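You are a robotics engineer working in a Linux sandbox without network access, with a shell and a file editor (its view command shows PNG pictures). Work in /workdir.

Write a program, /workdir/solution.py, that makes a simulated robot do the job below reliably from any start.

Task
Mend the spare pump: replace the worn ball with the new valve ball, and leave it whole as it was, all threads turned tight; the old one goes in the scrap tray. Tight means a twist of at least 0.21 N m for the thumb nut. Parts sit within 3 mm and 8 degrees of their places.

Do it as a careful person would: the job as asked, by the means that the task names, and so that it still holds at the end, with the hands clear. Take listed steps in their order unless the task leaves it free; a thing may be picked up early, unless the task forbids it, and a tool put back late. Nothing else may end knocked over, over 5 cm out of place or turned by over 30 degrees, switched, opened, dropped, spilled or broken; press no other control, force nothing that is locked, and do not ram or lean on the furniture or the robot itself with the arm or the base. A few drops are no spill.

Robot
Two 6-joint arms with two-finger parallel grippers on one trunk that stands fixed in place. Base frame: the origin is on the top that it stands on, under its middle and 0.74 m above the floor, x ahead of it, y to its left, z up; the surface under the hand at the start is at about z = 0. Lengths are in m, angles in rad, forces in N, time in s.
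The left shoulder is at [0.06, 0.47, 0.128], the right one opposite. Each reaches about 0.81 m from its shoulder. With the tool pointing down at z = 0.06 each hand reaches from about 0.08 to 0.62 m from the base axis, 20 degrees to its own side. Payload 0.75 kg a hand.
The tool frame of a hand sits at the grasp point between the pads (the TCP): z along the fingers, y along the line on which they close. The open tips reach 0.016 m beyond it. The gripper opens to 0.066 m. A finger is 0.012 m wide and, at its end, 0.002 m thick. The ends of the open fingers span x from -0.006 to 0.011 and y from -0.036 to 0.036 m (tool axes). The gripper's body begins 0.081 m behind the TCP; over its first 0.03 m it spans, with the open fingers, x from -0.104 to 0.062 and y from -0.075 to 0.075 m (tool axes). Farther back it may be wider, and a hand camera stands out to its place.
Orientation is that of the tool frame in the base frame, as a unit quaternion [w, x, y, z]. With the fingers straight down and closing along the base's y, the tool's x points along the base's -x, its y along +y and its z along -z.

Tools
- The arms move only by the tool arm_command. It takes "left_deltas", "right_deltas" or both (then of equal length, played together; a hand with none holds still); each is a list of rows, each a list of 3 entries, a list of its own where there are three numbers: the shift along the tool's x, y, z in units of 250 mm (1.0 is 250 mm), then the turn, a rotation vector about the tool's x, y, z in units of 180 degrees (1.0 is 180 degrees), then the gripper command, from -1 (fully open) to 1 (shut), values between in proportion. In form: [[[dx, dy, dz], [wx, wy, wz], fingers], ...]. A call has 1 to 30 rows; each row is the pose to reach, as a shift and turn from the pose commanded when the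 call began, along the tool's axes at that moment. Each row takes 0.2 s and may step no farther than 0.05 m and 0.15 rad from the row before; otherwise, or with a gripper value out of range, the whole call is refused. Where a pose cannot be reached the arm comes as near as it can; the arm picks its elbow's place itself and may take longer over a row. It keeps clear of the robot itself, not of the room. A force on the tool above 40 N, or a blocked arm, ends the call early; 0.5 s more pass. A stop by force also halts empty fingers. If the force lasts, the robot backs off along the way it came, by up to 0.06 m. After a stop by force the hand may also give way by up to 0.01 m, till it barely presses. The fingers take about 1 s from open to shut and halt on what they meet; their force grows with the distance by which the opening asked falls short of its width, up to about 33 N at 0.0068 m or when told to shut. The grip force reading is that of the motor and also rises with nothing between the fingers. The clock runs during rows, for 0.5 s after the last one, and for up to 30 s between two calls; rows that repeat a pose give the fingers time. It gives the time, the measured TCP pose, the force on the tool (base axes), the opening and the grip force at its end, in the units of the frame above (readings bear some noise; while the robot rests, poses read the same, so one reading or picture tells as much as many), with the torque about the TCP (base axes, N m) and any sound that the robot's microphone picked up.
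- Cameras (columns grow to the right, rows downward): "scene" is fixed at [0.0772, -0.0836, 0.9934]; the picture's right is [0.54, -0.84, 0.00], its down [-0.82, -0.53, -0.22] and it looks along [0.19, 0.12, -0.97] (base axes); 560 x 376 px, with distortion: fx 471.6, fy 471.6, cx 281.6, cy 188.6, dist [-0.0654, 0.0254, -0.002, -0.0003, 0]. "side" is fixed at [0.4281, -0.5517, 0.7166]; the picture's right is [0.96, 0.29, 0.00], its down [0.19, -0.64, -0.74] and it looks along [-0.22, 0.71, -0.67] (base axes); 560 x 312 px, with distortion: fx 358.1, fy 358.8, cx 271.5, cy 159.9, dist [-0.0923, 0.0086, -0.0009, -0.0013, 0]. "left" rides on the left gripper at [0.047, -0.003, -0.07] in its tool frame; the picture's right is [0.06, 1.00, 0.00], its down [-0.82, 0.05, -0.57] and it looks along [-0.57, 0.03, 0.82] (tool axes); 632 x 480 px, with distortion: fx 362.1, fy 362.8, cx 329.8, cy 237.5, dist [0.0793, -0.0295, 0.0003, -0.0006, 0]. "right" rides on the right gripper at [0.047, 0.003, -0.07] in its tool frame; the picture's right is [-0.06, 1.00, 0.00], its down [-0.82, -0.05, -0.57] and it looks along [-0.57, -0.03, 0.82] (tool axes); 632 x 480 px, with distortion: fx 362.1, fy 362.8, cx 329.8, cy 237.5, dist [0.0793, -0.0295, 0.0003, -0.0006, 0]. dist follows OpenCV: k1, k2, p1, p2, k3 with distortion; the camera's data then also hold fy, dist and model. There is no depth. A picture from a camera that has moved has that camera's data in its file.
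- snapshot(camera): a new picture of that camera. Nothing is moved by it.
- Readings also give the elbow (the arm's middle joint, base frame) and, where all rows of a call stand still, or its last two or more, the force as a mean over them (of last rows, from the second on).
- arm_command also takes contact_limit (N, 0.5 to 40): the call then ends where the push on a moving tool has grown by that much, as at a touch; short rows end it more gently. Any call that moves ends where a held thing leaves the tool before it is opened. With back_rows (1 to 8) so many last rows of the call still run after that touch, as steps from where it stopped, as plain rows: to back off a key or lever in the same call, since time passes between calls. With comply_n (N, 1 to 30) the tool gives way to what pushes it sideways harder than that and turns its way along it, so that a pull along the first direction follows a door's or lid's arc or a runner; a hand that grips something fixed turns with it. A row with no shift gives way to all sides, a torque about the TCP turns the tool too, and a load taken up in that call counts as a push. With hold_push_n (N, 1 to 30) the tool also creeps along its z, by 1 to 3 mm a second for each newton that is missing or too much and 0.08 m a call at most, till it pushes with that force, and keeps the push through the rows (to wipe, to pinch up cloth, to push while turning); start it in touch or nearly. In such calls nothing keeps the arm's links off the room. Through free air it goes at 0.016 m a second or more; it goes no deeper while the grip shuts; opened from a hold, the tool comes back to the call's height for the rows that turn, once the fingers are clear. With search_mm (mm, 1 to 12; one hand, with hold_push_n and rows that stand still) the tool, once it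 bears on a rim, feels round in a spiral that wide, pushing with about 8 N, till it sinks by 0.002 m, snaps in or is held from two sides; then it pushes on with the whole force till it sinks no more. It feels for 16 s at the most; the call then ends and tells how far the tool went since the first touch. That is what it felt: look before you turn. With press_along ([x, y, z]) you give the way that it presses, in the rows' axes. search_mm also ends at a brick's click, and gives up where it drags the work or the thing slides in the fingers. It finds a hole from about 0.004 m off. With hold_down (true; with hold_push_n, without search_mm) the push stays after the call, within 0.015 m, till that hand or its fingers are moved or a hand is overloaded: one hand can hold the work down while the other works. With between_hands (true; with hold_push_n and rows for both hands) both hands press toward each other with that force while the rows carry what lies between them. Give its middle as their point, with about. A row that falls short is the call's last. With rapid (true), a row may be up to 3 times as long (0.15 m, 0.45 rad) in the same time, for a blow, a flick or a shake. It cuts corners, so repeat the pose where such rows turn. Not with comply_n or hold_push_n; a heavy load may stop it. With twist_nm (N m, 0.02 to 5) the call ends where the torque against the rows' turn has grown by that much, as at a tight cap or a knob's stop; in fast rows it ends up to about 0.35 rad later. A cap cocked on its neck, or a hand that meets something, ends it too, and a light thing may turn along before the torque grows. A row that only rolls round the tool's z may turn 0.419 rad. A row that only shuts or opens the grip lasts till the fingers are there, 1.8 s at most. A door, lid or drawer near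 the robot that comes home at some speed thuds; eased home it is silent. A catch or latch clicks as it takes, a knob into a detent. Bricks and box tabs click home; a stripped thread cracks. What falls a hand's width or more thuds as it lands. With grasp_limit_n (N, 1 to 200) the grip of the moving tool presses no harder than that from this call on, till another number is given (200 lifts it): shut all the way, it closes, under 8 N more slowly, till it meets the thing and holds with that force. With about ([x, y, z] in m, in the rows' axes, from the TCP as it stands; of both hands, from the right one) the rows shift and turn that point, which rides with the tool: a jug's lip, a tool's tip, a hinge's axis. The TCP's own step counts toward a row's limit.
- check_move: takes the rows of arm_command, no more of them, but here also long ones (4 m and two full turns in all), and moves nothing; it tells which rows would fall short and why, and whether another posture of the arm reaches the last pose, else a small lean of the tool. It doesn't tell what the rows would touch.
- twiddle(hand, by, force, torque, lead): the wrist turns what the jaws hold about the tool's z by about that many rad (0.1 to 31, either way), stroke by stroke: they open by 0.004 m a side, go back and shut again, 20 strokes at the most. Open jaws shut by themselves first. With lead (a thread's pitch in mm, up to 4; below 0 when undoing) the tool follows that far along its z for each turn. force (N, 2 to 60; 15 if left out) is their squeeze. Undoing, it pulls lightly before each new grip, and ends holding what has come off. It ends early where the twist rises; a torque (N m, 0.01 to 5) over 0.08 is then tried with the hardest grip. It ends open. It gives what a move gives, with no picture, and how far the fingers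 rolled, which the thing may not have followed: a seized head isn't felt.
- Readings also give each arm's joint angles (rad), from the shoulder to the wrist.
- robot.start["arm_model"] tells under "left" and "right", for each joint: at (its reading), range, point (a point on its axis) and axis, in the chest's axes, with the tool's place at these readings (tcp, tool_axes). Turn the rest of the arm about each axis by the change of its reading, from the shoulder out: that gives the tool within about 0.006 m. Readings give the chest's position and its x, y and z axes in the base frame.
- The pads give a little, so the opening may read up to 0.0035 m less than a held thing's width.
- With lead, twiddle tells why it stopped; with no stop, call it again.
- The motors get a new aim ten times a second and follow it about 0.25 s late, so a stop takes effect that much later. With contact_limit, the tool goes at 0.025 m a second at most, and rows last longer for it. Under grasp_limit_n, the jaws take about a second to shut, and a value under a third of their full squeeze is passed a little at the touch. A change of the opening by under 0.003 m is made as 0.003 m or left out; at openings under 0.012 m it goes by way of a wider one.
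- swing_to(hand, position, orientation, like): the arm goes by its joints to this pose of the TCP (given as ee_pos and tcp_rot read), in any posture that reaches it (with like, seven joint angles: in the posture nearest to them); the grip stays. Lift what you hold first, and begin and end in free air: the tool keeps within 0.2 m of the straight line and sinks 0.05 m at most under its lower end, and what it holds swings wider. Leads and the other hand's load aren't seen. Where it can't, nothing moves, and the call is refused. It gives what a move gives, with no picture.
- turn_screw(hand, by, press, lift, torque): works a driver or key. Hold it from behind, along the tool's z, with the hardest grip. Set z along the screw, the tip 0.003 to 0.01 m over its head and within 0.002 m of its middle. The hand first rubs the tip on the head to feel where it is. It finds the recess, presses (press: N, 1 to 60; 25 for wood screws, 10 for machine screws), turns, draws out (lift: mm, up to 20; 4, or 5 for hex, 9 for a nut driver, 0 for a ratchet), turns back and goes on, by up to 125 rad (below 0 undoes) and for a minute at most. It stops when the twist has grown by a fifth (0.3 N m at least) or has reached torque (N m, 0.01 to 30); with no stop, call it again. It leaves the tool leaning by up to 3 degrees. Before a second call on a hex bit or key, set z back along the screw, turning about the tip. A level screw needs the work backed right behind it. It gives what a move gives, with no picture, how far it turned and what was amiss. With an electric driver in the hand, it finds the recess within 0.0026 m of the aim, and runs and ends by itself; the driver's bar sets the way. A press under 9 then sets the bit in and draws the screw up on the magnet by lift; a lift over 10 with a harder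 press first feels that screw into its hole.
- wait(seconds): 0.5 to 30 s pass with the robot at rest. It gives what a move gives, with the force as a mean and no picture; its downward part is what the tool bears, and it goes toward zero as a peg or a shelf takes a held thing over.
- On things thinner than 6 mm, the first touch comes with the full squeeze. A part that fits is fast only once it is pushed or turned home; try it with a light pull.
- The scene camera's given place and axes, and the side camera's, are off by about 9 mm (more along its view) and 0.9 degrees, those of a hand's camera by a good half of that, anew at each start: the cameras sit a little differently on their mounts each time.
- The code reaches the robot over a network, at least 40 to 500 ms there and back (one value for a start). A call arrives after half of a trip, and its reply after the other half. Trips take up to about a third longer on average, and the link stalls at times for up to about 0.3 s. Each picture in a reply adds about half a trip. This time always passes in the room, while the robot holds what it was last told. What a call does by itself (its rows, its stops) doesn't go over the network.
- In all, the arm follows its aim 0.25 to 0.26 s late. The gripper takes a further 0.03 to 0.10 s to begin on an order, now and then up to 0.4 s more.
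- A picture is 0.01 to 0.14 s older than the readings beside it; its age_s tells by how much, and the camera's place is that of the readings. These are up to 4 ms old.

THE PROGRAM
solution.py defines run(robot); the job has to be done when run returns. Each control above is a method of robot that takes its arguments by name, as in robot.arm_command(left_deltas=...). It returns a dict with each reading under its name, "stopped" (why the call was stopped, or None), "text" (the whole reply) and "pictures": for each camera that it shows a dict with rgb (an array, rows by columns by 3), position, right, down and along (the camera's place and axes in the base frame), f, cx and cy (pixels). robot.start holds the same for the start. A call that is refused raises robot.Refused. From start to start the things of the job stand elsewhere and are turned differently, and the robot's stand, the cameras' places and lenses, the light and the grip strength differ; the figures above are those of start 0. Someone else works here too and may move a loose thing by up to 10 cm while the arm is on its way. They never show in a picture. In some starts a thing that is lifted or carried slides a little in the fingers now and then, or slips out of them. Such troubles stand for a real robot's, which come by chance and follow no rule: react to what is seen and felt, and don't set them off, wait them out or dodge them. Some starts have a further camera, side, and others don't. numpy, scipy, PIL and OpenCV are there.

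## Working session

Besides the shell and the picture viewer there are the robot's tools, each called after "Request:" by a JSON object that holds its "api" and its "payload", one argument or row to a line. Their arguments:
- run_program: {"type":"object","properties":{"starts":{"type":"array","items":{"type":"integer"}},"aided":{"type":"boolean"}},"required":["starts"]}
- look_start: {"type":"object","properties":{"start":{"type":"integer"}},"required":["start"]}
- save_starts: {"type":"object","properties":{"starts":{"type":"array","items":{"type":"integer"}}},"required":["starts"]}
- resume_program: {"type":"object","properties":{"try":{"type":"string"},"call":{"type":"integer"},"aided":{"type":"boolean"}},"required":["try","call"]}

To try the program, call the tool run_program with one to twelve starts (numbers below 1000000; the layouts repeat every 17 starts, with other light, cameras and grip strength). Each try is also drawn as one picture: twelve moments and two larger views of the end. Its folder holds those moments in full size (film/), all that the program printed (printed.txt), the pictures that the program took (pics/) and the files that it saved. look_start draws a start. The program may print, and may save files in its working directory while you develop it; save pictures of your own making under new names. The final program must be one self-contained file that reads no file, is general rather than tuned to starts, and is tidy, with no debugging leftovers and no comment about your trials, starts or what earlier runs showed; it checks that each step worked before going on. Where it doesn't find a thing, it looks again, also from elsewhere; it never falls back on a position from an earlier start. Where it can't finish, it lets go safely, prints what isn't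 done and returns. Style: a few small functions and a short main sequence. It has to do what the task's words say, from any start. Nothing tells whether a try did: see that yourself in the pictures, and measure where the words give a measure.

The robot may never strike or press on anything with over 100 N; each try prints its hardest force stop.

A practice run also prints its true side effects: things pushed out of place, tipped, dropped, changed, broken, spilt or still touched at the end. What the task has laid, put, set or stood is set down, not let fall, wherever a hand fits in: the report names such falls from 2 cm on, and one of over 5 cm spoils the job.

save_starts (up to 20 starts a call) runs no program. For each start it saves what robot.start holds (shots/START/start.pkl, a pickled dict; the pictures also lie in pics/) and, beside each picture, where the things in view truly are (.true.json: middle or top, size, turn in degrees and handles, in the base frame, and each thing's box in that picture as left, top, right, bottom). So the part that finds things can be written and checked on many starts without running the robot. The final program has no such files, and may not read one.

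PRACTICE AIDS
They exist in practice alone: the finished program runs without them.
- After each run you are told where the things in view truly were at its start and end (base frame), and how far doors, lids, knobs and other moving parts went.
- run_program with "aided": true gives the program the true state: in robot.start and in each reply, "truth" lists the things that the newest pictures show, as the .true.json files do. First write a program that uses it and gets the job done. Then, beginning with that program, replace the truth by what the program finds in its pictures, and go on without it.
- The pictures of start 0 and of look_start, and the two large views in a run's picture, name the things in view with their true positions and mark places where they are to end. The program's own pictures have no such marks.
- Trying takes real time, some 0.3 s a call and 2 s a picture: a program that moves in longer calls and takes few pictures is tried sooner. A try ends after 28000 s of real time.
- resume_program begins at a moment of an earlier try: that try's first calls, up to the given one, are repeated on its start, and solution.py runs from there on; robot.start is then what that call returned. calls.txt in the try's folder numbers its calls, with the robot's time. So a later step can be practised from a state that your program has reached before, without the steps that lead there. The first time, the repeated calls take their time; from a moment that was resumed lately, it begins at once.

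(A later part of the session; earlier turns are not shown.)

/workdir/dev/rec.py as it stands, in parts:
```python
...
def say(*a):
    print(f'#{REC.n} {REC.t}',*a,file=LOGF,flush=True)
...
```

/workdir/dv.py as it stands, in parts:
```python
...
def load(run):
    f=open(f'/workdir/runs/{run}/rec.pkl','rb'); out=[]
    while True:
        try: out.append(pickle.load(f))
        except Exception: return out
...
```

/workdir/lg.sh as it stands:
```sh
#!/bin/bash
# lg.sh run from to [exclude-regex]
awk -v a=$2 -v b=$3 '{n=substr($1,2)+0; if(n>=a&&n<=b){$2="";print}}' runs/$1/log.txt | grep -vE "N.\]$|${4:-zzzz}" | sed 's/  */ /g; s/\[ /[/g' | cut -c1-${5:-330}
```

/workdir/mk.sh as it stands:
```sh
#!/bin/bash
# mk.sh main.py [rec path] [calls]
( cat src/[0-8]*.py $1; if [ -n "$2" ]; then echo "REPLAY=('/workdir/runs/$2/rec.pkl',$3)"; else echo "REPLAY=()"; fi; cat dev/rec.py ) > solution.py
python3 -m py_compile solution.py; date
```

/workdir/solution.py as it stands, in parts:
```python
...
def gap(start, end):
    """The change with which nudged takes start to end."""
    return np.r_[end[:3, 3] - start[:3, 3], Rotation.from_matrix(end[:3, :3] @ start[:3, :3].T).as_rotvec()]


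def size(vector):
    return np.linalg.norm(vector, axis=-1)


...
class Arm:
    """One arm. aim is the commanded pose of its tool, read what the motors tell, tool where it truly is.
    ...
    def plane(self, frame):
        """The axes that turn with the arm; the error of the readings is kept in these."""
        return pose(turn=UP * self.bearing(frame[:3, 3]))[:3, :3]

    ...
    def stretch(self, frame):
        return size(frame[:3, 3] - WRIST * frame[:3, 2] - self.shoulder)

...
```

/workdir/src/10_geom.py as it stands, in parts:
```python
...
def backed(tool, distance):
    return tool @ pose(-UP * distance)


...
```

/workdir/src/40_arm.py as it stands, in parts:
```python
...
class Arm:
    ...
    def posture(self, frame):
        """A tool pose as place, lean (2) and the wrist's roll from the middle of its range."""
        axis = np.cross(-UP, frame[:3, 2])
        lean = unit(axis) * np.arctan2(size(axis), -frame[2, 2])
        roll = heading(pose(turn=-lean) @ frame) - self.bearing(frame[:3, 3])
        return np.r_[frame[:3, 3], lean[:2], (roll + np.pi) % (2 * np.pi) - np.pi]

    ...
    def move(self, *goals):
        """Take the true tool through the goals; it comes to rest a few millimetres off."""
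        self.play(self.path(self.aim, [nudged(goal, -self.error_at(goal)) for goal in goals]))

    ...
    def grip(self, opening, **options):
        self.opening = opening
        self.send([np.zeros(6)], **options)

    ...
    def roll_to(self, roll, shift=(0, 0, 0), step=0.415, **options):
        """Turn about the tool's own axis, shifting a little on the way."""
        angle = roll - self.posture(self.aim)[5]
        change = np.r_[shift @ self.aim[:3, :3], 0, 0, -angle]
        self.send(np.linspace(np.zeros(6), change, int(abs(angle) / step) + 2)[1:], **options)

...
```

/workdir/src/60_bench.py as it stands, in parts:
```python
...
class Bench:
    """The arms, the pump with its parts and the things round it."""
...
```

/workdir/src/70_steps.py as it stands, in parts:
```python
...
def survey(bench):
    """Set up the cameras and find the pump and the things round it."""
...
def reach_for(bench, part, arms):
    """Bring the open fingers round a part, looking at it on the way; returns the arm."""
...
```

```bash
cd /workdir && ./lg.sh 010_start0 300 520 'fit' 170 | cut -c1-170 | grep -v "^#[0-9]* \[" | head -230
```

```text
#300 settle 0.9,-0.3,-0.6 -0.1,0.0,-0.1 r z154.3 lag -1,1,-23 f -0,0,-2 tq -0.02 w 31.7
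#301 settle -0.1,-0.3,-1.0 -0.1,0.0,0.0 r z154.7 lag -1,1,-23 f 2,3,-0 tq 0.01 w 31.7
#302 hold -0.0,-0.0,0.0 0.0,0.0,-0.0 [-0.005 0.0001 -1. 0.0006 -0.0001 0.0318]
#302 err right 3.4,-1.4,-2.2 -1.4,-0.7,2.3
#302 held right cage [-0.2 -45. 123.3] tilt [-0.1 -0. ] yaw -0.1 true [-1. -45. 139.] 0
#303 lower -0.2,-0.3,-27.7 -0.2,0.1,0.1 r z155.4 lag -1,2,-20 f 2,5,0 tq 0.0 w 31.7
#304 lower -0.2,-0.2,-26.6 -0.3,0.2,0.1 r z154.3 lag -1,2,-18 f 3,5,-0 tq -0.02 w 31.7
#305 lower -0.2,0.6,-22.3 -0.2,0.1,0.1 r z150.0 lag -1,1,-20 f 3,5,1 tq 0.0 w 31.7
#306 lower -0.4,-0.0,-21.4 -0.3,0.3,0.1 r z149.1 lag -1,1,-19 f 2,4,2 tq -0.03 w 31.7
#307 lower -0.0,0.7,-18.4 -0.3,0.2,0.1 r z146.1 lag -1,1,-19 f 3,5,1 tq 0.0 w 31.7
#308 lower -0.4,-0.1,-18.1 -0.4,0.2,0.1 r z145.8 lag -0,1,-17 f 2,4,1 tq 0.0 w 31.7
#309 lower -0.2,0.3,-15.3 -0.4,0.2,0.1 r z143.0 lag -0,0,-17 f 2,4,1 tq 0.04 w 31.7
#310 lower -0.5,-0.6,-14.4 -0.6,0.3,0.1 r z142.1 lag 0,1,-16 f 2,4,1 tq 0.0 w 31.7
#311 lower -0.2,0.5,-11.2 -0.5,0.3,0.2 r z138.9 lag 0,0,-16 f 2,5,1 tq -0.01 w 31.7
#312 lower 0.0,0.8,-8.1 -0.5,0.3,0.2 r z135.8 lag 0,-0,-17 f 3,4,1 tq 0.01 w 31.7
#313 lower -0.4,-0.4,-8.4 -0.7,0.4,0.2 r z136.1 lag 1,0,-14 f 0,2,0 tq 0.0 w 31.7
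#314 lower -0.2,-0.3,-7.1 -0.8,0.4,0.2 r z134.8 lag 1,0,-13 f 2,3,1 tq -0.01 w 31.7
#315 lower -0.3,0.4,-4.1 -0.7,0.4,0.2 r z131.8 lag 1,-0,-13 f 2,4,1 tq 0.01 w 31.7
#316 lower 0.1,-0.2,-2.2 -0.9,0.5,0.2 r z129.9 lag 1,0,-13 f 3,4,4 tq 0.04 w 31.7
#317 lower 0.4,0.2,0.0 -0.9,0.5,0.1 r z127.7 lag 0,-0,-12 f 2,4,5 tq -0.01 w 31.7
#318 lower 0.5,0.2,0.0 -1.1,0.6,0.0 r z127.7 lag -0,-0,-10 f 2,4,8 tq -0.04 w 31.7
#319 lower 0.5,0.1,0.0 -1.2,0.6,0.0 r z127.7 lag -0,-0,-7 f 2,2,10 tq 0.0 w 31.7
#321 open r z127.7 lag -0,-1,-10 f -0,1,1 tq -0.02 w 45.8
#323 err right 4.3,-1.5,-1.3 -1.4,-0.1,2.2
#323 spot right cage [-0.3 -45.2 96. ] tilt [0.1 0.2] yaw 0.0 true [-1. -46. 111.] 0
#323 plan manifold left 3.1 [0. -0. 13.]
#326 spot manifold [126.8 381. -0. ] tilt [0.1 -0.2] yaw -1.0 true [120. 381. 34.] 0
#328 spot manifold [126.7 381.2 -0.1] tilt [0.2 -0.2] yaw -1.1 true [120. 381. 34.] 0
#328 settle 1.7,-1.6,-13.5 0.1,-0.2,-0.1 l z99.4 lag -2,2,1 f 0,-0,2 tq 0.0 w 41.4
#329 settle 0.4,-1.2,-2.6 0.1,-0.2,-0.1 l z88.5 lag -2,3,1 f 1,0,2 tq -0.01 w 41.4
#330 settle -0.4,0.4,-4.1 -0.1,-0.0,-0.1 l z70.0 lag -2,2,0 f 1,0,2 tq -0.01 w 41.4
#331 settle -0.6,0.8,0.1 -0.3,-0.1,-0.1 l z65.8 lag -1,2,-1 f 1,0,2 tq -0.02 w 41.4
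#332 settle -0.5,0.8,0.6 -0.3,-0.1,-0.1 l z65.3 lag -1,1,-1 f 0,1,1 tq 0.01 w 41.4
#333 settle 0.1,0.6,2.2 -0.3,-0.1,0.0 l z63.7 lag -1,0,-3 f 2,-0,1 tq 0.04 w 41.4
#334 settle 0.5,0.1,2.9 -0.3,-0.0,0.4 l z63.0 lag -1,0,-5 f 0,-0,0 tq -0.03 w 41.4
#335 settle 2.4,-1.6,2.8 -0.1,-0.8,0.0 l z63.1 lag -4,2,-7 f -2,0,-1 tq -0.02 w 41.4
#336 settle 1.4,-1.3,0.8 -0.1,-0.8,0.0 l z65.1 lag -5,3,-8 f -3,1,-1 tq -0.05 w 41.4
#337 settle -1.7,-0.2,-2.3 -0.0,-0.3,0.0 l z68.2 lag -3,3,-5 f -4,-0,-1 tq -0.01 w 41.4
#339 grip l z68.5 lag -1,2,-3 f 2,2,4 tq -0.02 w 29.3
#340 lift -0.1,-0.0,0.0 -0.0,0.1,0.0 l z68.5 lag -1,2,-3 f 1,1,6 tq -0.01 w 29.3
#341 lift 0.4,0.1,0.0 -0.0,0.0,-0.2 l z68.5 lag -2,2,-7 f -2,1,-1 tq 0.01 w 29.3
#342 lift 2.8,0.4,-0.2 -0.1,-0.6,-0.3 l z68.7 lag -4,2,-11 f -1,0,-2 tq 0.04 w 29.3
#343 lift 2.8,0.4,-3.5 -0.1,-0.9,-0.1 l z72.0 lag -6,1,-12 f -2,1,-4 tq 0.0 w 29.3
#344 hold -0.0,-1.0,0.6 0.0,-0.1,-0.1 [0.007 0.0013 -1. 0.0014 -0. 0.0692]
#344 plan manifold left 6.02 [0. 0. 65.]
#346 hold -0.0,0.0,0.1 -0.0,0.1,-0.0 [0.0051 0.0005 -1. 0.0014 0. 0.0693]
#346 err left -0.0,1.9,0.5 0.8,1.2,3.2
#346 held manifold [-1.9 0.1 148.2] tilt [0.8 -1.4] yaw 0.0 true [-1. 0. 182.] 1
#348 hold 0.0,0.0,-0.0 -0.0,0.0,0.0 [0.005 0.0002 -1. 0.0014 0. 0.0693]
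#348 err left 0.1,2.4,0.3 1.0,1.2,3.0
#348 held manifold [-0.1 -1.2 118.5] tilt [0.8 -2. ] yaw 0.0 true [0. -1. 152.] 2
#349 settle -0.3,0.0,-0.5 -0.1,0.3,-0.0 l z198.8 lag 0,-4,-28 f 4,-8,-0 tq 0.02 w 29.3
#350 hold -0.0,-0.0,-0.0 0.0,-0.0,-0.0 [0.0051 0.0005 -1. 0.0014 0. 0.0692]
#350 err left 0.4,2.2,0.3 1.1,1.2,3.1
#350 held manifold [0.3 -0.3 129.6] tilt [-0.4 -0.1] yaw 0.1 true [0. 1. 163.] 0
#351 lower -0.9,-0.7,-39.4 -0.3,0.2,-0.1 l z196.6 lag 1,-4,-28 f 3,-8,-0 tq -0.01 w 29.3
#352 lower -1.1,0.0,-38.0 -0.0,0.3,-0.1 l z195.2 lag 2,-4,-27 f 4,-7,-0 tq 0.0 w 29.3
#353 lower -0.3,-1.4,-34.0 -0.2,0.3,-0.2 l z191.2 lag 2,-2,-28 f 4,-8,1 tq 0.0 w 29.3
#354 lower -0.4,-1.2,-32.7 -0.0,0.3,-0.2 l z189.9 lag 3,-1,-27 f 3,-8,0 tq -0.02 w 29.3
#355 lower -0.5,0.4,-31.8 0.2,0.4,-0.1 l z189.0 lag 3,-2,-25 f 4,-6,-0 tq -0.02 w 29.3
#356 lower 0.6,-0.4,-26.5 -0.2,0.1,-0.1 l z183.7 lag 3,-1,-28 f 4,-7,-1 tq -0.02 w 29.3
#357 lower 0.4,0.1,-26.1 -0.0,0.3,-0.1 l z183.3 lag 2,-2,-26 f 3,-7,-0 tq 0.0 w 29.3
#358 lower 0.8,-0.3,-21.7 -0.2,0.3,-0.1 l z178.9 lag 1,-1,-28 f 4,-8,-0 tq 0.0 w 29.3
#359 lower 0.9,0.3,-19.6 -0.0,0.3,-0.1 l z176.8 lag 1,-2,-28 f 4,-7,0 tq 0.02 w 29.3
#360 lower 0.5,0.5,-18.7 0.1,0.3,-0.1 l z175.9 lag 0,-2,-26 f 4,-7,0 tq -0.02 w 29.3
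#361 lower 0.0,0.0,-16.0 -0.0,0.3,-0.1 l z173.2 lag 0,-2,-26 f 4,-7,-0 tq 0.01 w 29.3
#362 lower 0.0,-0.1,-12.8 -0.0,0.3,-0.1 l z170.0 lag 0,-2,-27 f 3,-7,-1 tq 0.04 w 29.3
#363 lower 0.0,-0.4,-9.5 -0.2,0.1,-0.1 l z166.7 lag 1,-2,-28 f 2,-7,-0 tq 0.02 w 29.3
#364 lower 0.0,-0.2,-6.6 -0.0,0.3,-0.1 l z163.8 lag 0,-1,-28 f 3,-8,-0 tq -0.01 w 29.3
#365 lower 0.1,-0.4,-3.4 -0.0,0.1,-0.2 l z160.6 lag 0,-1,-29 f 4,-8,0 tq 0.04 w 29.3
#366 lower -0.2,0.2,-3.4 0.1,0.3,-0.2 l z160.6 lag 1,-1,-26 f 4,-6,-1 tq 0.03 w 29.3
#367 lower -0.3,0.3,-2.0 0.2,0.3,-0.1 l z159.2 lag 1,-1,-25 f 3,-7,1 tq 0.04 w 29.3
#368 lower 0.0,-0.0,-2.2 0.4,0.5,-0.1 l z159.4 lag 0,-1,-23 f 4,-8,3 tq 0.0 w 29.3
#369 lower -0.3,0.3,-2.0 0.7,0.7,-0.1 l z159.2 lag 0,-1,-20 f 3,-9,4 tq 0.05 w 29.3
#370 lower -0.3,0.7,-1.8 1.1,0.8,-0.1 l z159.0 lag 1,-1,-18 f 3,-8,6 tq 0.02 w 29.3
#371 lower -0.6,0.9,-1.7 1.4,1.0,-0.1 l z158.9 lag 1,-1,-16 f 4,-10,6 tq 0.08 w 29.4
#372 lower -0.8,1.1,-1.6 1.6,1.2,-0.1 l z158.8 lag 1,-2,-13 f 5,-10,7 tq 0.05 w 29.4
#374 open l z157.7 lag 1,-1,-17 f 3,-4,1 tq -0.03 w 42.4
#376 err left 0.4,3.7,0.5 0.3,1.0,2.9
#376 spot manifold [-0.4 -0. 88. ] tilt [0.4 -0. ] yaw 0.2 true [-1. 1. 122.] 0
#376 plan left nut left 2.24 [-0. -0. -0.]
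#378 spot left nut [8.5 329.1 1.7] tilt [0.3 0.3] yaw -136.3 true [2. 328. 12.] 0
#380 spot left nut [8.4 329.5 1.7] tilt [0.5 0.2] yaw -136.3 true [2. 328. 12.] 0
#380 settle -0.3,0.5,-12.9 -0.1,0.1,-0.2 l z60.6 lag 0,-0,1 f 1,-0,2 tq 0.02 w 39.4
#381 settle -0.6,0.2,-3.0 0.0,0.3,0.4 l z50.7 lag 1,-0,1 f -0,-1,3 tq -0.02 w 39.4
#382 settle -0.5,-0.1,-4.7 0.0,0.3,-0.1 l z32.4 lag 1,-0,1 f 1,-0,2 tq -0.01 w 39.4
#383 settle 0.6,-0.4,-0.3 -0.1,0.3,-0.1 l z28.0 lag 1,-0,0 f 1,0,2 tq -0.01 w 39.4
#384 grip l z26.7 lag 1,0,-1 f -0,1,7 tq -0.01 w 26.4
#385 lift 0.0,0.0,0.0 0.0,0.0,0.0 l z26.7 lag 1,0,-1 f -1,1,9 tq 0.03 w 26.4
#386 lift 1.6,-0.9,0.0 -0.2,-0.4,-0.0 l z26.7 lag -1,1,-5 f 1,-1,0 tq 0.02 w 26.4
#387 lift 4.5,-2.4,-0.3 -0.7,-1.3,-0.0 l z27.0 lag -5,3,-9 f -1,1,-3 tq -0.02 w 26.4
#388 lift 1.4,-0.4,-5.0 -0.7,-1.4,-0.0 l z31.7 lag -5,3,-8 f -1,1,-3 tq 0.0 w 26.4
#389 hold -0.1,0.4,1.2 0.1,0.7,0.0 [-0.0117 0.0037 -0.9999 -0.0011 0. 0.0262]
#389 plan left nut left 6.71 [-1. -0. -16.]
#391 hold 0.0,-0.1,-0.2 0.3,-0.2,-0.0 [-0.0084 0.0083 -0.9999 -0.0011 -0.0001 0.026 ]
#391 err left -0.3,1.3,-0.5 1.0,1.3,3.1
#391 held left nut [-1.7 107.4 138.6] tilt [-0. -0.6] yaw -179.6 true [-2. 108. 149.] 1
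#393 hold -0.1,0.0,0.0 -0.0,-0.2,-0.0 [-0.0044 0.0079 -1. -0.0012 -0.0001 0.026 ]
#393 err left -0.5,1.6,-0.3 0.8,1.1,3.0
#393 held left nut [-0.6 110.7 123.2] tilt [0.1 0. ] yaw 179.9 true [-1. 112. 134.] 1
#394 settle 0.5,-0.7,-2.7 0.2,0.1,0.1 l z144.6 lag -0,-1,-4 f 0,-1,1 tq -0.05 w 26.4
#395 settle -0.1,-1.4,-1.5 0.3,0.1,0.1 l z143.4 lag -0,0,-3 f -0,-1,0 tq 0.02 w 26.4
#396 settle -0.3,-1.2,0.0 0.2,0.0,0.1 l z141.9 lag 0,1,-3 f -0,1,1 tq 0.03 w 26.4
#397 settle -0.5,-1.2,0.6 0.2,-0.0,-0.3 l z141.4 lag 1,2,-4 f -0,2,-1 tq -0.02 w 26.4
#398 settle 0.5,-0.6,1.5 0.1,-0.1,-0.3 l z140.5 lag 0,3,-5 f -1,2,-1 tq 0.0 w 26.4
#399 settle 0.0,-0.1,2.1 -0.0,-0.2,-0.1 l z139.9 lag 0,3,-7 f -2,4,-1 tq 0.02 w 26.4
#400 settle 0.2,-0.3,1.8 -0.2,-0.4,0.1 l z140.2 lag -0,3,-8 f -2,3,-2 tq 0.03 w 26.4
#401 hold -0.0,0.1,0.0 -0.2,-0.0,0.0 [-0.0042 0.0051 -1. -0.0012 -0. 0.026 ]
#401 err left -0.2,1.5,0.6 0.9,1.0,3.0
#401 held left nut [-0.1 109.9 115.1] tilt [0.1 -0.2] yaw 179.8 true [0. 111. 126.] 1
#402 lower -0.1,0.5,-17.3 -0.0,-0.0,0.2 l z141.3 lag 0,3,-5 f -0,2,-1 tq 0.0 w 26.4
#403 lower -0.8,1.7,-16.7 0.2,0.1,0.2 l z140.7 lag 1,1,-3 f 0,-1,1 tq 0.02 w 26.4
#404 lower -0.4,0.8,-14.6 0.2,0.1,0.2 l z138.6 lag 1,0,-3 f 2,-2,0 tq 0.01 w 26.4
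#405 lower 0.1,0.2,-11.0 0.1,0.0,0.2 l z135.0 lag 1,0,-4 f 2,-3,1 tq -0.02 w 26.4
#406 lower -0.1,0.6,-8.8 0.3,0.3,0.4 l z132.7 lag 1,-0,-4 f 1,-4,5 tq -0.02 w 26.4
#407 lower -0.1,0.6,-8.8 0.3,0.3,0.4 l z132.7 lag 1,-1,-1 f 1,-0,10 tq 0.01 w 26.4
#409 open l z132.8 lag 1,-0,-4 f -1,1,-1 tq 0.01 w 39.4
#411 err left -1.1,2.1,1.6 0.7,0.6,3.0
#411 spot left nut [0.1 110.3 107.1] tilt [-0. -0.] yaw 0.0 true [0. 110. 118.] 0
#411 plan left nut left 5.22 [0. -0. -1.]
#413 err left -1.3,1.5,1.4 1.0,0.9,3.2
#413 spot left nut [-0. 110.6 107.9] tilt [-0. -0.1] yaw 0.0 true [0. 110. 118.] 0
#415 err left -1.1,1.5,1.5 1.3,1.3,2.9
#415 spot left nut [-0.1 110.8 108.5] tilt [-0. -0.1] yaw 0.0 true [0. 110. 118.] 0
#415 settle -1.0,-0.6,-10.0 -0.9,0.2,0.1 l z164.5 lag 1,1,-2 f 0,-2,1 tq 0.0 w 39.4
#416 settle -0.6,-1.0,-2.1 -0.9,0.2,0.1 l z156.6 lag 1,2,-1 f 0,-1,3 tq -0.04 w 39.4
#417 settle 1.6,-0.6,-5.1 0.1,-0.2,0.2 l z139.6 lag -0,3,-1 f 1,-1,2 tq 0.01 w 39.4
#418 settle 0.8,0.6,-0.4 0.2,-0.2,-0.0 l z134.9 lag -1,2,-2 f 0,-1,1 tq -0.02 w 39.4
#419 settle 0.0,0.1,1.5 0.0,-0.3,-0.1 l z133.0 lag -1,2,-4 f -1,1,0 tq 0.02 w 39.4
#420 free [-0.3 0. 2.2] l z132.3 lag -1,2,-4 f -2,2,-0 tq -0.04 w 36.5
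#424 stroke l z131.8 lag -1,2,-5 f -4,5,2 tq 0.05 w 26.7
#426 free [0.4 0.2 1.5] l z131.8 lag -1,2,-5 f -1,1,1 tq 0.0 w 36.6
#429 stroke l z130.5 lag -0,1,-5 f 0,-0,-0 tq 0.04 w 26.7
#431 free [-0.5 0.8 1.8] l z130.4 lag -0,1,-5 f 0,0,1 tq 0.02 w 36.6
#435 stroke l z129.3 lag -0,1,-6 f -0,0,-1 tq 0.05 w 26.7
#437 free [-0.3 0.7 1.8] l z129.2 lag -0,1,-6 f 1,1,1 tq 0.04 w 36.6
#441 stroke l z129.0 lag -0,1,-6 f -0,-1,8 tq 0.01 w 26.9
#443 free [0. 0.4 0.9] l z129.0 lag -0,1,-6 f -1,1,-0 tq 0.01 w 36.6
#446 stroke l z127.3 lag 0,1,-6 f 1,-2,-0 tq 0.01 w 26.7
#448 free [-0.4 0.5 1.4] l z127.3 lag 0,1,-6 f 0,-1,1 tq 0.01 w 36.6
#451 stroke l z126.2 lag -0,1,-6 f 1,-2,3 tq 0.03 w 26.7
#453 free [-0.2 0.5 1.5] l z126.1 lag -0,1,-6 f 0,-2,1 tq 0.0 w 36.6
#456 arm_command ['stopped in row 10 (left hand): the torque grew by the amount asked; the commanded pose is now the measured one']
#456 stroke l z125.2 lag -0,2,-6 f 0,-0,1 tq -0.16 w 27.2
#460 hard l z125.3 lag -0,1,-6 f -1,1,3 tq 0.01 w 26.2
#461 tight l z125.3 lag -0,1,-6 f -2,1,-0 tq 0.21 w 26.2
#462 tight l z125.3 lag -1,1,-6 f -1,-0,-1 tq 0.22 w 26.2
#463 tight l z125.3 lag -1,1,-6 f 1,-0,2 tq 0.28 w 26.2
#464 tight l z125.3 lag -0,1,-6 f 0,-1,2 tq 0.28 w 26.2
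#465 tight l z125.3 lag -1,1,-6 f -0,1,-0 tq 0.29 w 26.2
#466 tight l z125.3 lag -1,1,-6 f 1,-1,2 tq 0.34 w 26.2
#467 tight l z125.3 lag -1,1,-6 f 1,-1,2 tq 0.31 w 26.2
#468 tight l z125.3 lag -1,1,-6 f -1,1,0 tq 0.35 w 26.2
#469 tight l z125.3 lag -1,1,-6 f 0,-1,2 tq 0.37 w 26.2
#472 err left -0.6,2.2,0.7 0.7,1.0,2.6
#472 spot left nut [0.7 110. 98.7] tilt [-0. -0.2] yaw 0.0 true [0. 110. 110.] 0
#472 plan right nut right 3.37 [-0. -0. -68.]
#476 spot right nut [-38.6 -218.9 1.7] tilt [0.1 0.4] yaw 118.9 true [-35. -220. 12.] 0
#478 spot right nut [-38.3 -218.5 1.1] tilt [0.6 0.4] yaw 118.9 true [-35. -220. 12.] 0
#478 settle 3.6,2.8,-14.8 0.3,0.4,-0.1 r z62.0 lag -3,-2,2 f 0,0,0 tq 0.03 w 38.7
#479 settle 1.1,-0.6,-0.7 0.4,0.2,0.0 r z47.9 lag -4,-2,-0 f 0,1,2 tq 0.01 w 38.7
#480 settle -0.1,-0.4,-4.4 0.2,-0.1,0.1 r z31.6 lag -4,-1,-1 f -0,-0,2 tq 0.03 w 38.7
#481 settle -1.3,0.8,-1.1 0.2,-0.1,0.1 r z28.3 lag -2,-2,-0 f 1,1,2 tq 0.01 w 38.7
#482 settle -1.2,0.7,0.5 0.3,-0.2,-0.1 r z26.7 lag -1,-3,-1 f -0,1,3 tq -0.04 w 38.7
#483 settle 0.1,-0.6,1.2 0.3,-0.2,-0.1 r z26.0 lag -2,-2,-2 f 0,-1,2 tq 0.02 w 38.7
#484 grip r z26.2 lag -2,-1,-2 f -1,-2,7 tq 0.05 w 26.2
#485 lift 0.0,0.0,0.0 0.0,0.0,0.0 r z26.2 lag -2,-1,-2 f -0,-2,8 tq 0.01 w 26.2
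#486 lift 0.1,0.1,-0.1 0.1,-0.0,0.0 r z26.3 lag -2,-1,-6 f 0,0,0 tq 0.02 w 26.2
#487 lift 2.1,2.7,-0.2 0.6,-0.5,0.0 r z26.4 lag -4,-4,-9 f 1,0,-1 tq 0.01 w 26.2
#488 lift 1.1,0.5,-4.0 0.9,-0.6,-0.1 r z30.2 lag -5,-3,-10 f -0,-2,-2 tq 0.02 w 26.2
#489 hold 0.1,1.1,1.1 -0.1,0.8,-0.0 [-0.0088 -0.0038 -1. -0.0011 0. 0.0261]
#489 plan right nut right 6.87 [0. -0. 18.]
#491 hold 0.1,0.2,-0.1 -0.4,0.0,0.0 [-0.0089 -0.0114 -0.9999 -0.0011 0.0002 0.0261]
#491 err right 3.5,-4.0,-3.1 -1.0,-0.6,2.2
#491 held right nut [-0.9 -112.7 139.7] tilt [1. -0.] yaw -149.9 true [-1. -111. 152.] 1
#493 hold -0.0,-0.0,-0.0 0.0,-0.1,0.0 [-0.0065 -0.0111 -0.9999 -0.0011 0.0002 0.0261]
#493 err right 3.4,-4.3,-2.7 -1.0,-0.7,2.3
#493 held right nut [-0.2 -112.3 123.8] tilt [0.1 -0.6] yaw -149.7 true [-1. -111. 136.] 2
#494 settle 0.1,1.1,0.9 0.4,0.0,0.1 r z141.2 lag -3,-4,-5 f -0,-1,0 tq 0.06 w 26.2
#495 settle 1.0,-0.6,2.2 0.5,0.1,0.2 r z139.9 lag -4,-3,-6 f -2,-4,-2 tq 0.02 w 26.2
#496 settle 0.4,-2.0,1.8 0.3,0.1,0.2 r z140.3 lag -4,-1,-8 f -2,-3,-1 tq -0.04 w 26.2
#497 settle -0.5,-1.1,-0.3 0.6,0.0,-0.1 r z142.4 lag -3,-0,-7 f -1,-1,-0 tq 0.01 w 26.2
#498 settle -1.2,-0.6,0.1 0.6,0.2,-0.1 r z142.0 lag -2,0,-7 f 1,2,2 tq 0.01 w 26.2
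#499 settle -1.1,-0.5,0.9 0.6,0.0,-0.1 r z141.2 lag -1,1,-8 f 1,2,0 tq -0.01 w 26.2
#500 settle -0.8,0.3,1.9 0.8,-0.1,-0.1 r z140.2 lag -0,0,-9 f 1,2,1 tq -0.01 w 26.2
#501 settle -0.4,0.3,2.0 0.8,-0.1,-0.2 r z140.1 lag -0,0,-11 f 1,1,1 tq 0.03 w 26.2
#503 hold -0.0,0.0,0.0 -0.0,-0.0,0.0 [-0.0062 -0.0117 -0.9999 -0.0011 0.0002 0.0261]
#503 err right 2.6,-4.2,-2.4 -0.8,-1.1,2.3
#503 held right nut [-1.2 -111.5 114.1] tilt [0.3 0.5] yaw -150.2 true [-1. -110. 126.] 1
#504 lower 1.7,1.4,-16.3 0.7,-0.2,0.2 r z140.4 lag -2,-2,-10 f -0,-1,-1 tq -0.02 w 26.2
#505 lower 1.3,0.1,-16.4 0.4,-0.0,0.2 r z140.5 lag -3,-2,-7 f 0,-1,-1 tq 0.04 w 26.2
#506 lower 0.7,-0.4,-15.7 0.2,-0.0,0.2 r z139.7 lag -4,-1,-6 f -2,-2,1 tq 0.01 w 26.2
#507 lower 0.2,-0.5,-15.7 0.0,-0.0,0.3 r z139.7 lag -4,-1,-3 f -1,-1,10 tq -0.02 w 26.2
#508 stuck right nut [-0.2 -109.5 113.6] tilt [0. 0.] yaw -150.3 true [0. -108. 126.] 1
#509 arm_command ['the right tool went since the first touch: [0.0006, -0.0006, -0.0071]', 'stopped in row 5 (right hand): it sank and bears again, or is held from two si
#509 searched -0.8,-0.2,-8.3 -0.1,0.0,0.4 r z132.3 lag -3,-2,-11 f -0,-2,0 tq 0.02 w 26.2
#511 open r z132.6 lag -1,-1,-2 f -1,-1,-0 tq 0.0 w 39.2
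#513 err right 4.6,-3.4,-2.3 -0.8,-1.0,2.2
#513 spot right nut [0.4 -110. 104.7] tilt [0. 0.1] yaw 0.0 true [0. -110. 118.] 0
#513 plan right nut right 5.54 [-0. 0. 18.]
#515 err right 4.4,-3.3,-3.6 -0.8,-1.0,2.3
#515 spot right nut [0.4 -110.1 104.7] tilt [0.1 0.2] yaw 0.0 true [0. -110. 118.] 0
#517 err right 3.9,-3.6,-2.7 -1.2,-0.4,2.2
#517 spot right nut [0.4 -110.8 105.8] tilt [0.1 0.3] yaw 0.0 true [0. -110. 118.] 0
#517 settle -1.7,-0.8,-12.5 0.8,0.1,0.1 r z164.3 lag 2,1,1 f 1,3,1 tq -0.03 w 39.2
#518 settle -1.0,0.7,-0.6 0.9,-0.0,0.1 r z152.4 lag 2,-0,-1 f 1,2,2 tq 0.01 w 39.2
#519 settle 0.5,-1.1,-4.6 -0.2,0.2,-0.1 r z136.4 lag 2,1,-2 f 2,2,1 tq -0.01 w 39.2
#520 settle 1.0,-0.3,-0.9 -0.3,0.1,-0.3 r z132.7 lag 1,1,-2 f 2,3,1 tq -0.02 w 39.2
```

```bash
cd /workdir && cat dv.py | head -60; cat > an3.py <<'E'
from dv import *
import importlib.util, io, contextlib
rows=[]
for run in ['010_start0','010_start15','010_start5','010_start13']:
    spec=importlib.util.spec_from_file_location('S',f'runs/{run}/solution.py'); S=importlib.util.module_from_spec(spec); spec.loader.exec_module(S)
    S.REPLAY=(f'/workdir/runs/{run}/rec.pkl',10**6)
    send=S.Arm.send
    def s2(s,changes,_send=send,**o):
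        a0=s.aim; _send(s,changes,**o)
        rows.append((run,S.REC.n,s.side,s.load.name if s.load else '',s.stretch(s.aim),S.size(s.aim[:2,3]-s.shoulder[:2]),s.aim[2,3],S.gap(s.aim,s.read),s.aim[2,3]-a0[2,3],s.joints,s.force,s.plane(s.aim)))
    S.Arm.send=s2
    with contextlib.redirect_stdout(io.StringIO()): S.run(None)
pickle.dump(rows,open('lag.pkl','wb'))
E
python3 an3.py; python3 - <<'E'
import pickle,numpy as np
np.set_printoptions(precision=2,suppress=True,linewidth=200)
R=pickle.load(open('/workdir/lag.pkl','rb'))
for r in sorted([r for r in R if abs(r[8])>0.012 and r[5]>.4],key=lambda r:r[4])[::2]:
    print(r[0][9:],r[1],r[2][0],r[3][-4:],'str %.3f hor %.3f z %.3f'%r[4:7],'dz %.0f'%(r[8]*1000),'lag',(r[7][:3]@r[11]*1000).round(),np.degrees(r[7][3:]@r[11]).round(1),np.array(r[9])[[1,3,5]],(r[10]@r[11]).round())
E
```

```text
import glob,pickle,time,sys,os
for f in sorted(glob.glob('/workdir/src/[0-8]*.py')): exec(compile(open(f).read(),f,'exec'))
np.set_printoptions(precision=4, suppress=True, linewidth=200)
def nominal(side):
    s=1 if side=='left' else -1
    return pose((0.047,-0.0029*s,-0.07),(0,0,-0.06*s))@pose(turn=(0,-np.radians(35),0))@pose(turn=(0,0,np.pi/2))
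def T_of(p,R):
    T=np.eye(4);T[:3,:3]=R;T[:3,3]=p;return T
def draw(pic,items,scale=1,mask=False):
    im=cv2.resize(pic.rgb[...,::-1].clip(0,255).astype(np.uint8),None,fx=scale,fy=scale,interpolation=cv2.INTER_CUBIC)
    for k,(shape,seen) in enumerate(items):
        e=outline(shape,inv(seen)[:3,3]) if isinstance(shape,list) else shape
        for u,v in traced(pic,*e,seen)[1]: cv2.circle(im,(int(round(((u+.5)*scale-.5)*4)),int(round(((v+.5)*scale-.5)*4))),4,[(0,0,255),(255,0,255),(0,255,0),(255,255,0)][k%4],-1,cv2.LINE_AA,2)
    if mask: cv2.drawContours(im,[(c*scale).astype(np.int32) for c in cv2.findContours(pic.blind,cv2.RETR_LIST,cv2.CHAIN_APPROX_SIMPLE)[0]],-1,(0,255,255),1)
    return im
def mont(ims,cols,out='a',scale=1):
    ims=[cv2.resize(i,None,fx=scale,fy=scale,interpolation=cv2.INTER_AREA if scale<1 else cv2.INTER_CUBIC) for i in ims]
    H=max(i.shape[0] for i in ims);W=max(i.shape[1] for i in ims)
    m=np.zeros((-(-len(ims)//cols)*H,cols*W,3),np.uint8)
    for k,i in enumerate(ims): m[k//cols*H:k//cols*H+i.shape[0],k%cols*W:k%cols*W+i.shape[1]]=i
    cv2.imwrite('/workdir/view/'+out+'.jpg',m,[cv2.IMWRITE_JPEG_QUALITY,93])
def g6(d): return f"{(d[:3]*1000).round(1)}mm {np.degrees(d[3:]).round(2)}deg"
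def load(run):
    f=open(f'/workdir/runs/{run}/rec.pkl','rb'); out=[]
    while True:
        try: out.append(pickle.load(f))
        except Exception: return out
def snaps(R,cam): return [(i,r[2]['pictures'][cam]) for i,r in enumerate(R) if i and r[0]=='snapshot' and cam in r[2]['pictures']]
def DEBUG(*a): pass
13 233 r  str 0.292 hor 0.423 z 0.040 dz -17 lag [ 0.  2. -0.] [-0.7  0.   0.5] [0.16 2.33 0.34] [ 1. -0.  2.]
15 247 l  str 0.406 hor 0.408 z 0.044 dz -28 lag [ 0. -2. -3.] [-0.3  0.3  0.2] [0.31 1.86 0.99] [ 1. -0.  1.]
15 244 l  str 0.440 hor 0.402 z 0.148 dz 65 lag [-0.  0. -1.] [-0.1  0.4  0.1] [0.15 1.71 1.29] [-0. -0.  1.]
5 223 l ball str 0.460 hor 0.438 z 0.063 dz -70 lag [-1.  0. -1.] [0.2 0.7 0.3] [0.38 1.61 1.17] [ 1. -1.  1.]
0 417 l  str 0.463 hor 0.417 z 0.139 dz -17 lag [-2.  1. -1.] [ 0.1  0.4 -0.1] [0.2  1.61 1.31] [ 2. -0.  2.]
5 234 l  str 0.466 hor 0.439 z 0.086 dz 59 lag [ -6.  -0. -23.] [-0.1  2.9 -0.2] [0.39 1.6  1.21] [ 1. -1. -2.]
0 12 l  str 0.474 hor 0.417 z 0.158 dz -26 lag [-2.  1. -0.] [-0.   0.2  0.2] [0.2  1.54 1.39] [1. 0. 2.]
0 79 r  str 0.478 hor 0.431 z 0.134 dz -18 lag [1. 1. 0.] [-0.2  0.4  0. ] [0.28 1.51 1.36] [-0. -1.  1.]
5 81 r  str 0.484 hor 0.445 z 0.130 dz -17 lag [-1. -0. -1.] [-0.   0.6  0. ] [0.31 1.48 1.34] [1. 0. 1.]
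5 148 l  str 0.485 hor 0.427 z 0.165 dz -21 lag [-0.  0. -7.] [ 0.   1.1 -0. ] [0.25 1.48 1.42] [ 3. -0.  2.]
0 410 l  str 0.486 hor 0.414 z 0.192 dz 56 lag [ -2.   1. -19.] [ 0.1  2.5 -0. ] [0.2  1.5  1.46] [ 0. -0. -3.]
15 190 r  str 0.492 hor 0.444 z 0.131 dz -17 lag [ 0. -1. -2.] [0.2 0.4 0.1] [0.34 1.44 1.39] [0. 0. 2.]
0 490 r  nut str 0.492 hor 0.430 z 0.170 dz 129 lag [-2.  1. -2.] [0.  0.9 0.1] [0.25 1.44 1.46] [ 0. -1.  0.]
0 516 r  str 0.496 hor 0.432 z 0.166 dz -27 lag [ 1. -1.  1.] [-0.1  0.3 -0.1] [0.28 1.4  1.48] [3. 0. 1.]
13 151 l  str 0.500 hor 0.443 z 0.165 dz -22 lag [  1.   1. -10.] [ 0.   1.6 -0. ] [0.31 1.39 1.45] [ 5. -0.  0.]
15 187 r  str 0.503 hor 0.444 z 0.155 dz -28 lag [-1. -0. -2.] [0.3 0.2 0.3] [0.33 1.38 1.47] [ 0. -0.  2.]
0 572 r  str 0.504 hor 0.431 z 0.188 dz 61 lag [ 0.  0. -8.] [-0.   1.3  0.7] [0.27 1.37 1.53] [ 1.  0. -2.]
15 311 r cage str 0.507 hor 0.448 z 0.160 dz -15 lag [-1.  3. -2.] [-0.1  0.4  0.5] [0.33 1.36 1.48] [1. 1. 1.]
0 512 r  str 0.510 hor 0.431 z 0.195 dz 58 lag [  1.  -1. -15.] [-0.1  1.3  0. ] [0.28 1.36 1.54] [ 1.  0. -2.]
5 215 l  str 0.510 hor 0.470 z 0.125 dz -17 lag [-0. -1. -1.] [0.2 0.4 0.2] [0.42 1.33 1.4 ] [2. 1. 2.]
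15 309 r cage str 0.512 hor 0.444 z 0.175 dz 135 lag [-3.  2. -3.] [-0.   0.4  0.3] [0.31 1.34 1.52] [ 2. -0.  2.]
13 149 l  str 0.514 hor 0.444 z 0.187 dz -28 lag [ 1.  0. -6.] [-0.3  1.   0.1] [0.31 1.3  1.54] [ 2. -1.  2.]
15 338 r  str 0.515 hor 0.445 z 0.182 dz 57 lag [ -1.   1. -16.] [-0.2  2.5 -0.1] [0.35 1.31 1.55] [-1. -0. -3.]
13 210 l  str 0.522 hor 0.484 z 0.133 dz -13 lag [  1.   1. -14.] [-0.1  1.9  0.3] [0.48 1.25 1.42] [6. 0. 1.]
13 77 r  str 0.523 hor 0.456 z 0.184 dz -86 lag [ 1. -2. -1.] [-0.1  0.5 -0.4] [0.35 1.25 1.55] [ 1. -0.  1.]
5 179 l  str 0.526 hor 0.471 z 0.158 dz -28 lag [ 0.  2. -1.] [0.1 0.5 0.3] [0.41 1.23 1.52] [0. 0. 1.]
5 286 l cage str 0.526 hor 0.470 z 0.165 dz -15 lag [ 0. -1. -8.] [-0.   1.4 -0.1] [0.41 1.23 1.52] [2. 1. 1.]
15 146 l  str 0.533 hor 0.464 z 0.185 dz -28 lag [ 3.  2. -6.] [-0.3  1.4 -0.2] [0.41 1.16 1.61] [3. 0. 1.]
5 210 l  str 0.535 hor 0.470 z 0.177 dz -94 lag [-1.  1. -3.] [-0.1  0.8  0.3] [0.41 1.18 1.58] [ 1. -0.  1.]
5 314 l  str 0.536 hor 0.469 z 0.186 dz 55 lag [ -2.  -0. -17.] [ 0.1  1.9 -0.2] [0.41 1.19 1.57] [-2.  0. -2.]
5 177 l  str 0.536 hor 0.470 z 0.186 dz -19 lag [-0.  2. -2.] [-0.1  0.7  0.3] [0.41 1.16 1.6 ] [2. 0. 1.]
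13 289 l cage str 0.540 hor 0.486 z 0.165 dz -13 lag [ 0.  1. -7.] [0.1 1.4 0.4] [0.48 1.13 1.56] [3. 1. 1.]
15 388 l  str 0.542 hor 0.463 z 0.213 dz 48 lag [ -2.  -0. -10.] [-0.1  1.2 -0.1] [0.37 1.15 1.64] [-3.  0. -1.]
0 180 r  str 0.543 hor 0.488 z 0.160 dz -27 lag [-3.  3. -3.] [-0.1  0.6 -0.1] [0.47 1.13 1.56] [1. 0. 1.]
13 287 l cage str 0.546 hor 0.486 z 0.178 dz 138 lag [ 1.  1. -5.] [0.1 1.  0.2] [0.48 1.08 1.61] [4. 0. 2.]
0 214 l  str 0.547 hor 0.546 z 0.150 dz -26 lag [-2.  0. -1.] [-0.2  0.7  0.1] [0.53 1.09 1.32] [1. 0. 2.]
15 144 l  str 0.547 hor 0.465 z 0.213 dz -56 lag [ 1.  3. -3.] [-0.2  1.1 -0.1] [0.41 1.07 1.7 ] [-2. -0.  1.]
13 178 l  str 0.550 hor 0.485 z 0.186 dz -18 lag [ 1.  1. -6.] [-0.   1.2  0.4] [0.48 1.05 1.64] [2. 0. 2.]
0 276 l  str 0.550 hor 0.540 z 0.177 dz 44 lag [ -1.   1. -30.] [0.1 3.2 0.1] [0.53 1.08 1.35] [ 0.  0. -2.]
15 266 l ball str 0.552 hor 0.510 z 0.136 dz -14 lag [  1. -17.  -3.] [ 0.2  0.8 -1.6] [0.58 1.03 1.55] [ 7. -1.  0.]
15 354 l fold str 0.553 hor 0.465 z 0.220 dz 145 lag [-3. -0. -8.] [-0.1  1.2 -0.1] [0.4  1.06 1.71] [-6. -0. -5.]
0 178 r  str 0.554 hor 0.488 z 0.188 dz -85 lag [-5.  4. -3.] [-0.1  0.8  0.1] [0.46 1.06 1.64] [ 0. -1.  1.]
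15 264 l ball str 0.558 hor 0.509 z 0.150 dz -74 lag [  1. -15.  -4.] [ 0.2  1.  -1.6] [0.59 0.98 1.61] [7. 1. 0.]
5 268 r  str 0.561 hor 0.508 z 0.174 dz 55 lag [ -1.   0. -12.] [-0.2  1.2 -0.2] [0.55 0.99 1.6 ] [-5. -0. -2.]
15 287 l  str 0.566 hor 0.509 z 0.176 dz 69 lag [ -1. -16.  -2.] [-0.1  0.8 -1.5] [0.57 0.92 1.67] [-1. -0. -3.]
15 219 l  str 0.569 hor 0.509 z 0.176 dz -94 lag [ -2.  -0. -13.] [0.  1.7 0.2] [0.59 0.92 1.68] [ 5. -0.  1.]
15 263 l ball str 0.572 hor 0.487 z 0.224 dz 202 lag [ -5. -13.  13.] [ 0.1 -1.1 -1.3] [0.47 0.87 1.8 ] [-7.  1. -4.]
0 236 l  str 0.576 hor 0.523 z 0.075 dz -76 lag [-0.  0. -4.] [-0.3  0.7  0.3] [0.85 0.82 1.71] [2. 1. 1.]
0 175 l  str 0.581 hor 0.514 z 0.205 dz -66 lag [ 0. -0. -3.] [ 0.1  0.6 -0.1] [0.6  0.77 1.77] [ 1. -0.  1.]
0 256 l ball str 0.590 hor 0.545 z 0.226 dz 190 lag [  3.   2. -27.] [-0.   3.2 -0.2] [0.68 0.65 1.7 ] [5. 0. 1.]
0 235 l  str 0.596 hor 0.523 z 0.150 dz 66 lag [-0.  1. -3.] [-0.1  0.6  0.5] [0.84 0.57 1.93] [-0. -0.  1.]
```

```bash
cd /workdir && cat > dev/e6.py <<'E'


def run(robot):
    bench = Bench(robot)
    survey(bench)
    def ramp(arm, n, step, tag):
        out=[]; r0=arm.posture(arm.read)[5]
        for _ in range(n):
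            arm.roll_to(arm.posture(arm.aim)[5] + step)
            out.append(f'{arm.torque[2]:.2f}/{(arm.posture(arm.read)[5]-r0)*1000:.0f}')
        say('RAMP', tag, ' '.join(out))
    nut, arm = bench.nuts[0], bench.arms[0]
    reach_for(bench, nut, [arm])
    ramp(arm, 5, -0.015, 'free on'); ramp(arm, 5, 0.015, 'free off')
    arm.grip(nut.shut, grasp_limit_n=200)
    ramp(arm, 14, 0.015, 'loosen')
    ramp(arm, 24, -0.015, 'tighten')
    ramp(arm, 10, 0.015, 'loosen')
    ramp(arm, 30, -0.04, 'tighten more')
    ramp(arm, 20, 0.04, 'loosen')
    arm.grip(nut.open)
    arm.move(backed(arm.tool, 0.06))
E
./mk.sh dev/e6.py
```

```text
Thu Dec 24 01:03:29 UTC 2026
```

Request:
{"api": "run_program", "payload": {
  "starts": [0,5,13,15],
  "aided": true
}}

```text
start 0: the program ran to its end; ended at 141 s after 127 calls; force stops 0; side effects: none; picture: runs/011_start0/film.png
truly, at the start (base frame, m): valve ball middle [0.373, 0.061, 0.011], turned 163.0 degrees; manifold middle [0.285, 0.01, 0.122], turned -90.0 degrees; thumb nut middle [0.285, 0.12, 0.11], turned -90.0 degrees; thumb nut middle [0.285, -0.1, 0.11], turned -90.0 degrees; pump scrap top [0.26, 0.187, 0.004], turned -161.0 degrees; scrap tray middle [0.26, 0.187, 0.015], turned -161.0 degrees; ball rest middle [0.365, -0.24, 0.006], turned -90.0 degrees; leaflet middle [0.586, 0.027, 0.133], turned -83.0 degrees
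truly, at the end (base frame, m): valve ball middle [0.373, 0.061, 0.011], turned 163.0 degrees; manifold middle [0.285, 0.01, 0.122], turned -90.0 degrees; thumb nut middle [0.285, 0.12, 0.11], turned -109.0 degrees; thumb nut middle [0.285, -0.1, 0.11], turned -90.0 degrees; scrap tray middle [0.26, 0.187, 0.015], turned -161.0 degrees; leaflet middle [0.586, 0.027, 0.133], turned -83.0 degrees; ball rest middle [0.365, -0.24, 0.006], turned -90.0 degrees; sealed spares carton middle [0.645, -0.355, 0.015], turned -94.0 degrees
wall 240 cpu 4 01:07:55

start 5: the program ran to its end; ended at 121 s after 127 calls; force stops 0; side effects: none; picture: runs/011_start5/film.png
truly, at the start (base frame, m): valve ball middle [0.137, -0.198, 0.011], turned -30.0 degrees; manifold middle [0.185, 0.06, 0.122], turned -90.0 degrees; thumb nut middle [0.185, 0.17, 0.11], turned -90.0 degrees; thumb nut middle [0.185, -0.05, 0.11], turned -90.0 degrees; pump scrap top [0.313, 0.113, 0.004], turned 19.0 degrees; scrap tray middle [0.313, 0.113, 0.015], turned 19.0 degrees; ball rest middle [0.265, -0.19, 0.006], turned -90.0 degrees; leaflet middle [0.517, 0.079, 0.133], turned -94.0 degrees; sealed spares carton middle [0.545, -0.305, 0.015], turned -94.0 degrees
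truly, at the end (base frame, m): valve ball middle [0.137, -0.198, 0.011], turned -30.0 degrees; manifold middle [0.185, 0.06, 0.122], turned -90.0 degrees; thumb nut middle [0.185, 0.17, 0.11], turned -74.0 degrees; thumb nut middle [0.185, -0.05, 0.11], turned -90.0 degrees; pump scrap top [0.313, 0.113, 0.004], turned 19.0 degrees; scrap tray middle [0.313, 0.113, 0.015], turned 19.0 degrees; leaflet middle [0.517, 0.079, 0.133], turned -94.0 degrees; ball rest middle [0.265, -0.19, 0.006], turned -90.0 degrees; sealed spares carton middle [0.545, -0.305, 0.015], turned -94.0 degrees; painted swatch middle [0.565, -0.46, 0.009], turned -120.0 degrees; sealed lacquer tin middle [0.555, -0.69, 0.039], turned -113.0 degrees
wall 209 cpu 4 01:07:27

start 13: the program ran to its end; ended at 106 s after 127 calls; force stops 0; side effects: none; picture: runs/011_start13/film.png
truly, at the start (base frame, m): valve ball middle [0.09, -0.025, 0.011], turned 23.0 degrees; manifold middle [0.235, 0.06, 0.122], turned -90.0 degrees; thumb nut middle [0.235, 0.17, 0.11], turned -90.0 degrees; thumb nut middle [0.235, -0.05, 0.11], turned -90.0 degrees; pump scrap top [0.304, 0.279, 0.004], turned 7.0 degrees; scrap tray middle [0.304, 0.279, 0.015], turned 7.0 degrees; leaflet middle [0.503, 0.088, 0.133], turned -85.0 degrees; ball rest middle [0.315, -0.19, 0.006], turned -90.0 degrees; painted swatch middle [0.615, -0.46, 0.009], turned -120.0 degrees
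truly, at the end (base frame, m): valve ball middle [0.09, -0.025, 0.011], turned 23.0 degrees; manifold middle [0.235, 0.06, 0.122], turned -90.0 degrees; thumb nut middle [0.235, 0.17, 0.11], turned -109.0 degrees; thumb nut middle [0.235, -0.05, 0.11], turned -90.0 degrees; scrap tray middle [0.304, 0.279, 0.015], turned 7.0 degrees; leaflet middle [0.503, 0.088, 0.133], turned -85.0 degrees; ball rest middle [0.315, -0.19, 0.006], turned -90.0 degrees; sealed spares carton middle [0.595, -0.305, 0.015], turned -94.0 degrees; painted swatch middle [0.615, -0.46, 0.009], turned -120.0 degrees; sealed spares carton middle [0.595, 0.425, 0.015], turned -84.0 degrees
wall 187 cpu 4 01:07:05

start 15: the program ran to its end; ended at 108 s after 127 calls; force stops 0; side effects: none; picture: runs/011_start15/film.png
truly, at the start (base frame, m): valve ball middle [0.274, 0.118, 0.011], turned 132.0 degrees; manifold middle [0.135, 0.01, 0.122], turned -90.0 degrees; thumb nut middle [0.135, 0.12, 0.11], turned -90.0 degrees; thumb nut middle [0.135, -0.1, 0.11], turned -90.0 degrees; pump scrap top [0.084, 0.193, 0.004], turned -158.0 degrees; sealed spares carton middle [0.495, 0.375, 0.015], turned -84.0 degrees; leaflet middle [0.412, -0.002, 0.133], turned -80.0 degrees; sealed spares carton middle [0.495, -0.355, 0.015], turned -94.0 degrees; painted swatch middle [0.515, -0.51, 0.009], turned -120.0 degrees; scrap tray middle [0.084, 0.193, 0.015], turned -158.0 degrees; ball rest middle [0.215, -0.24, 0.006], turned -90.0 degrees; sealed lacquer tin middle [0.505, 0.54, 0.039], turned -45.0 degrees; sealed lacquer tin middle [0.505, -0.74, 0.039], turned -113.0 degrees
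truly, at the end (base frame, m): valve ball middle [0.274, 0.118, 0.011], turned 132.0 degrees; manifold middle [0.135, 0.01, 0.122], turned -90.0 degrees; thumb nut middle [0.135, 0.12, 0.11], turned -109.0 degrees; thumb nut middle [0.135, -0.1, 0.11], turned -90.0 degrees; pump scrap top [0.084, 0.193, 0.004], turned -158.0 degrees; scrap tray middle [0.084, 0.193, 0.015], turned -158.0 degrees; leaflet middle [0.412, -0.002, 0.133], turned -80.0 degrees; ball rest middle [0.215, -0.24, 0.006], turned -90.0 degrees; sealed spares carton middle [0.495, -0.355, 0.015], turned -94.0 degrees; painted swatch middle [0.515, -0.51, 0.009], turned -120.0 degrees; sealed spares carton middle [0.495, 0.375, 0.015], turned -84.0 degrees
wall 184 cpu 4 01:07:02
```

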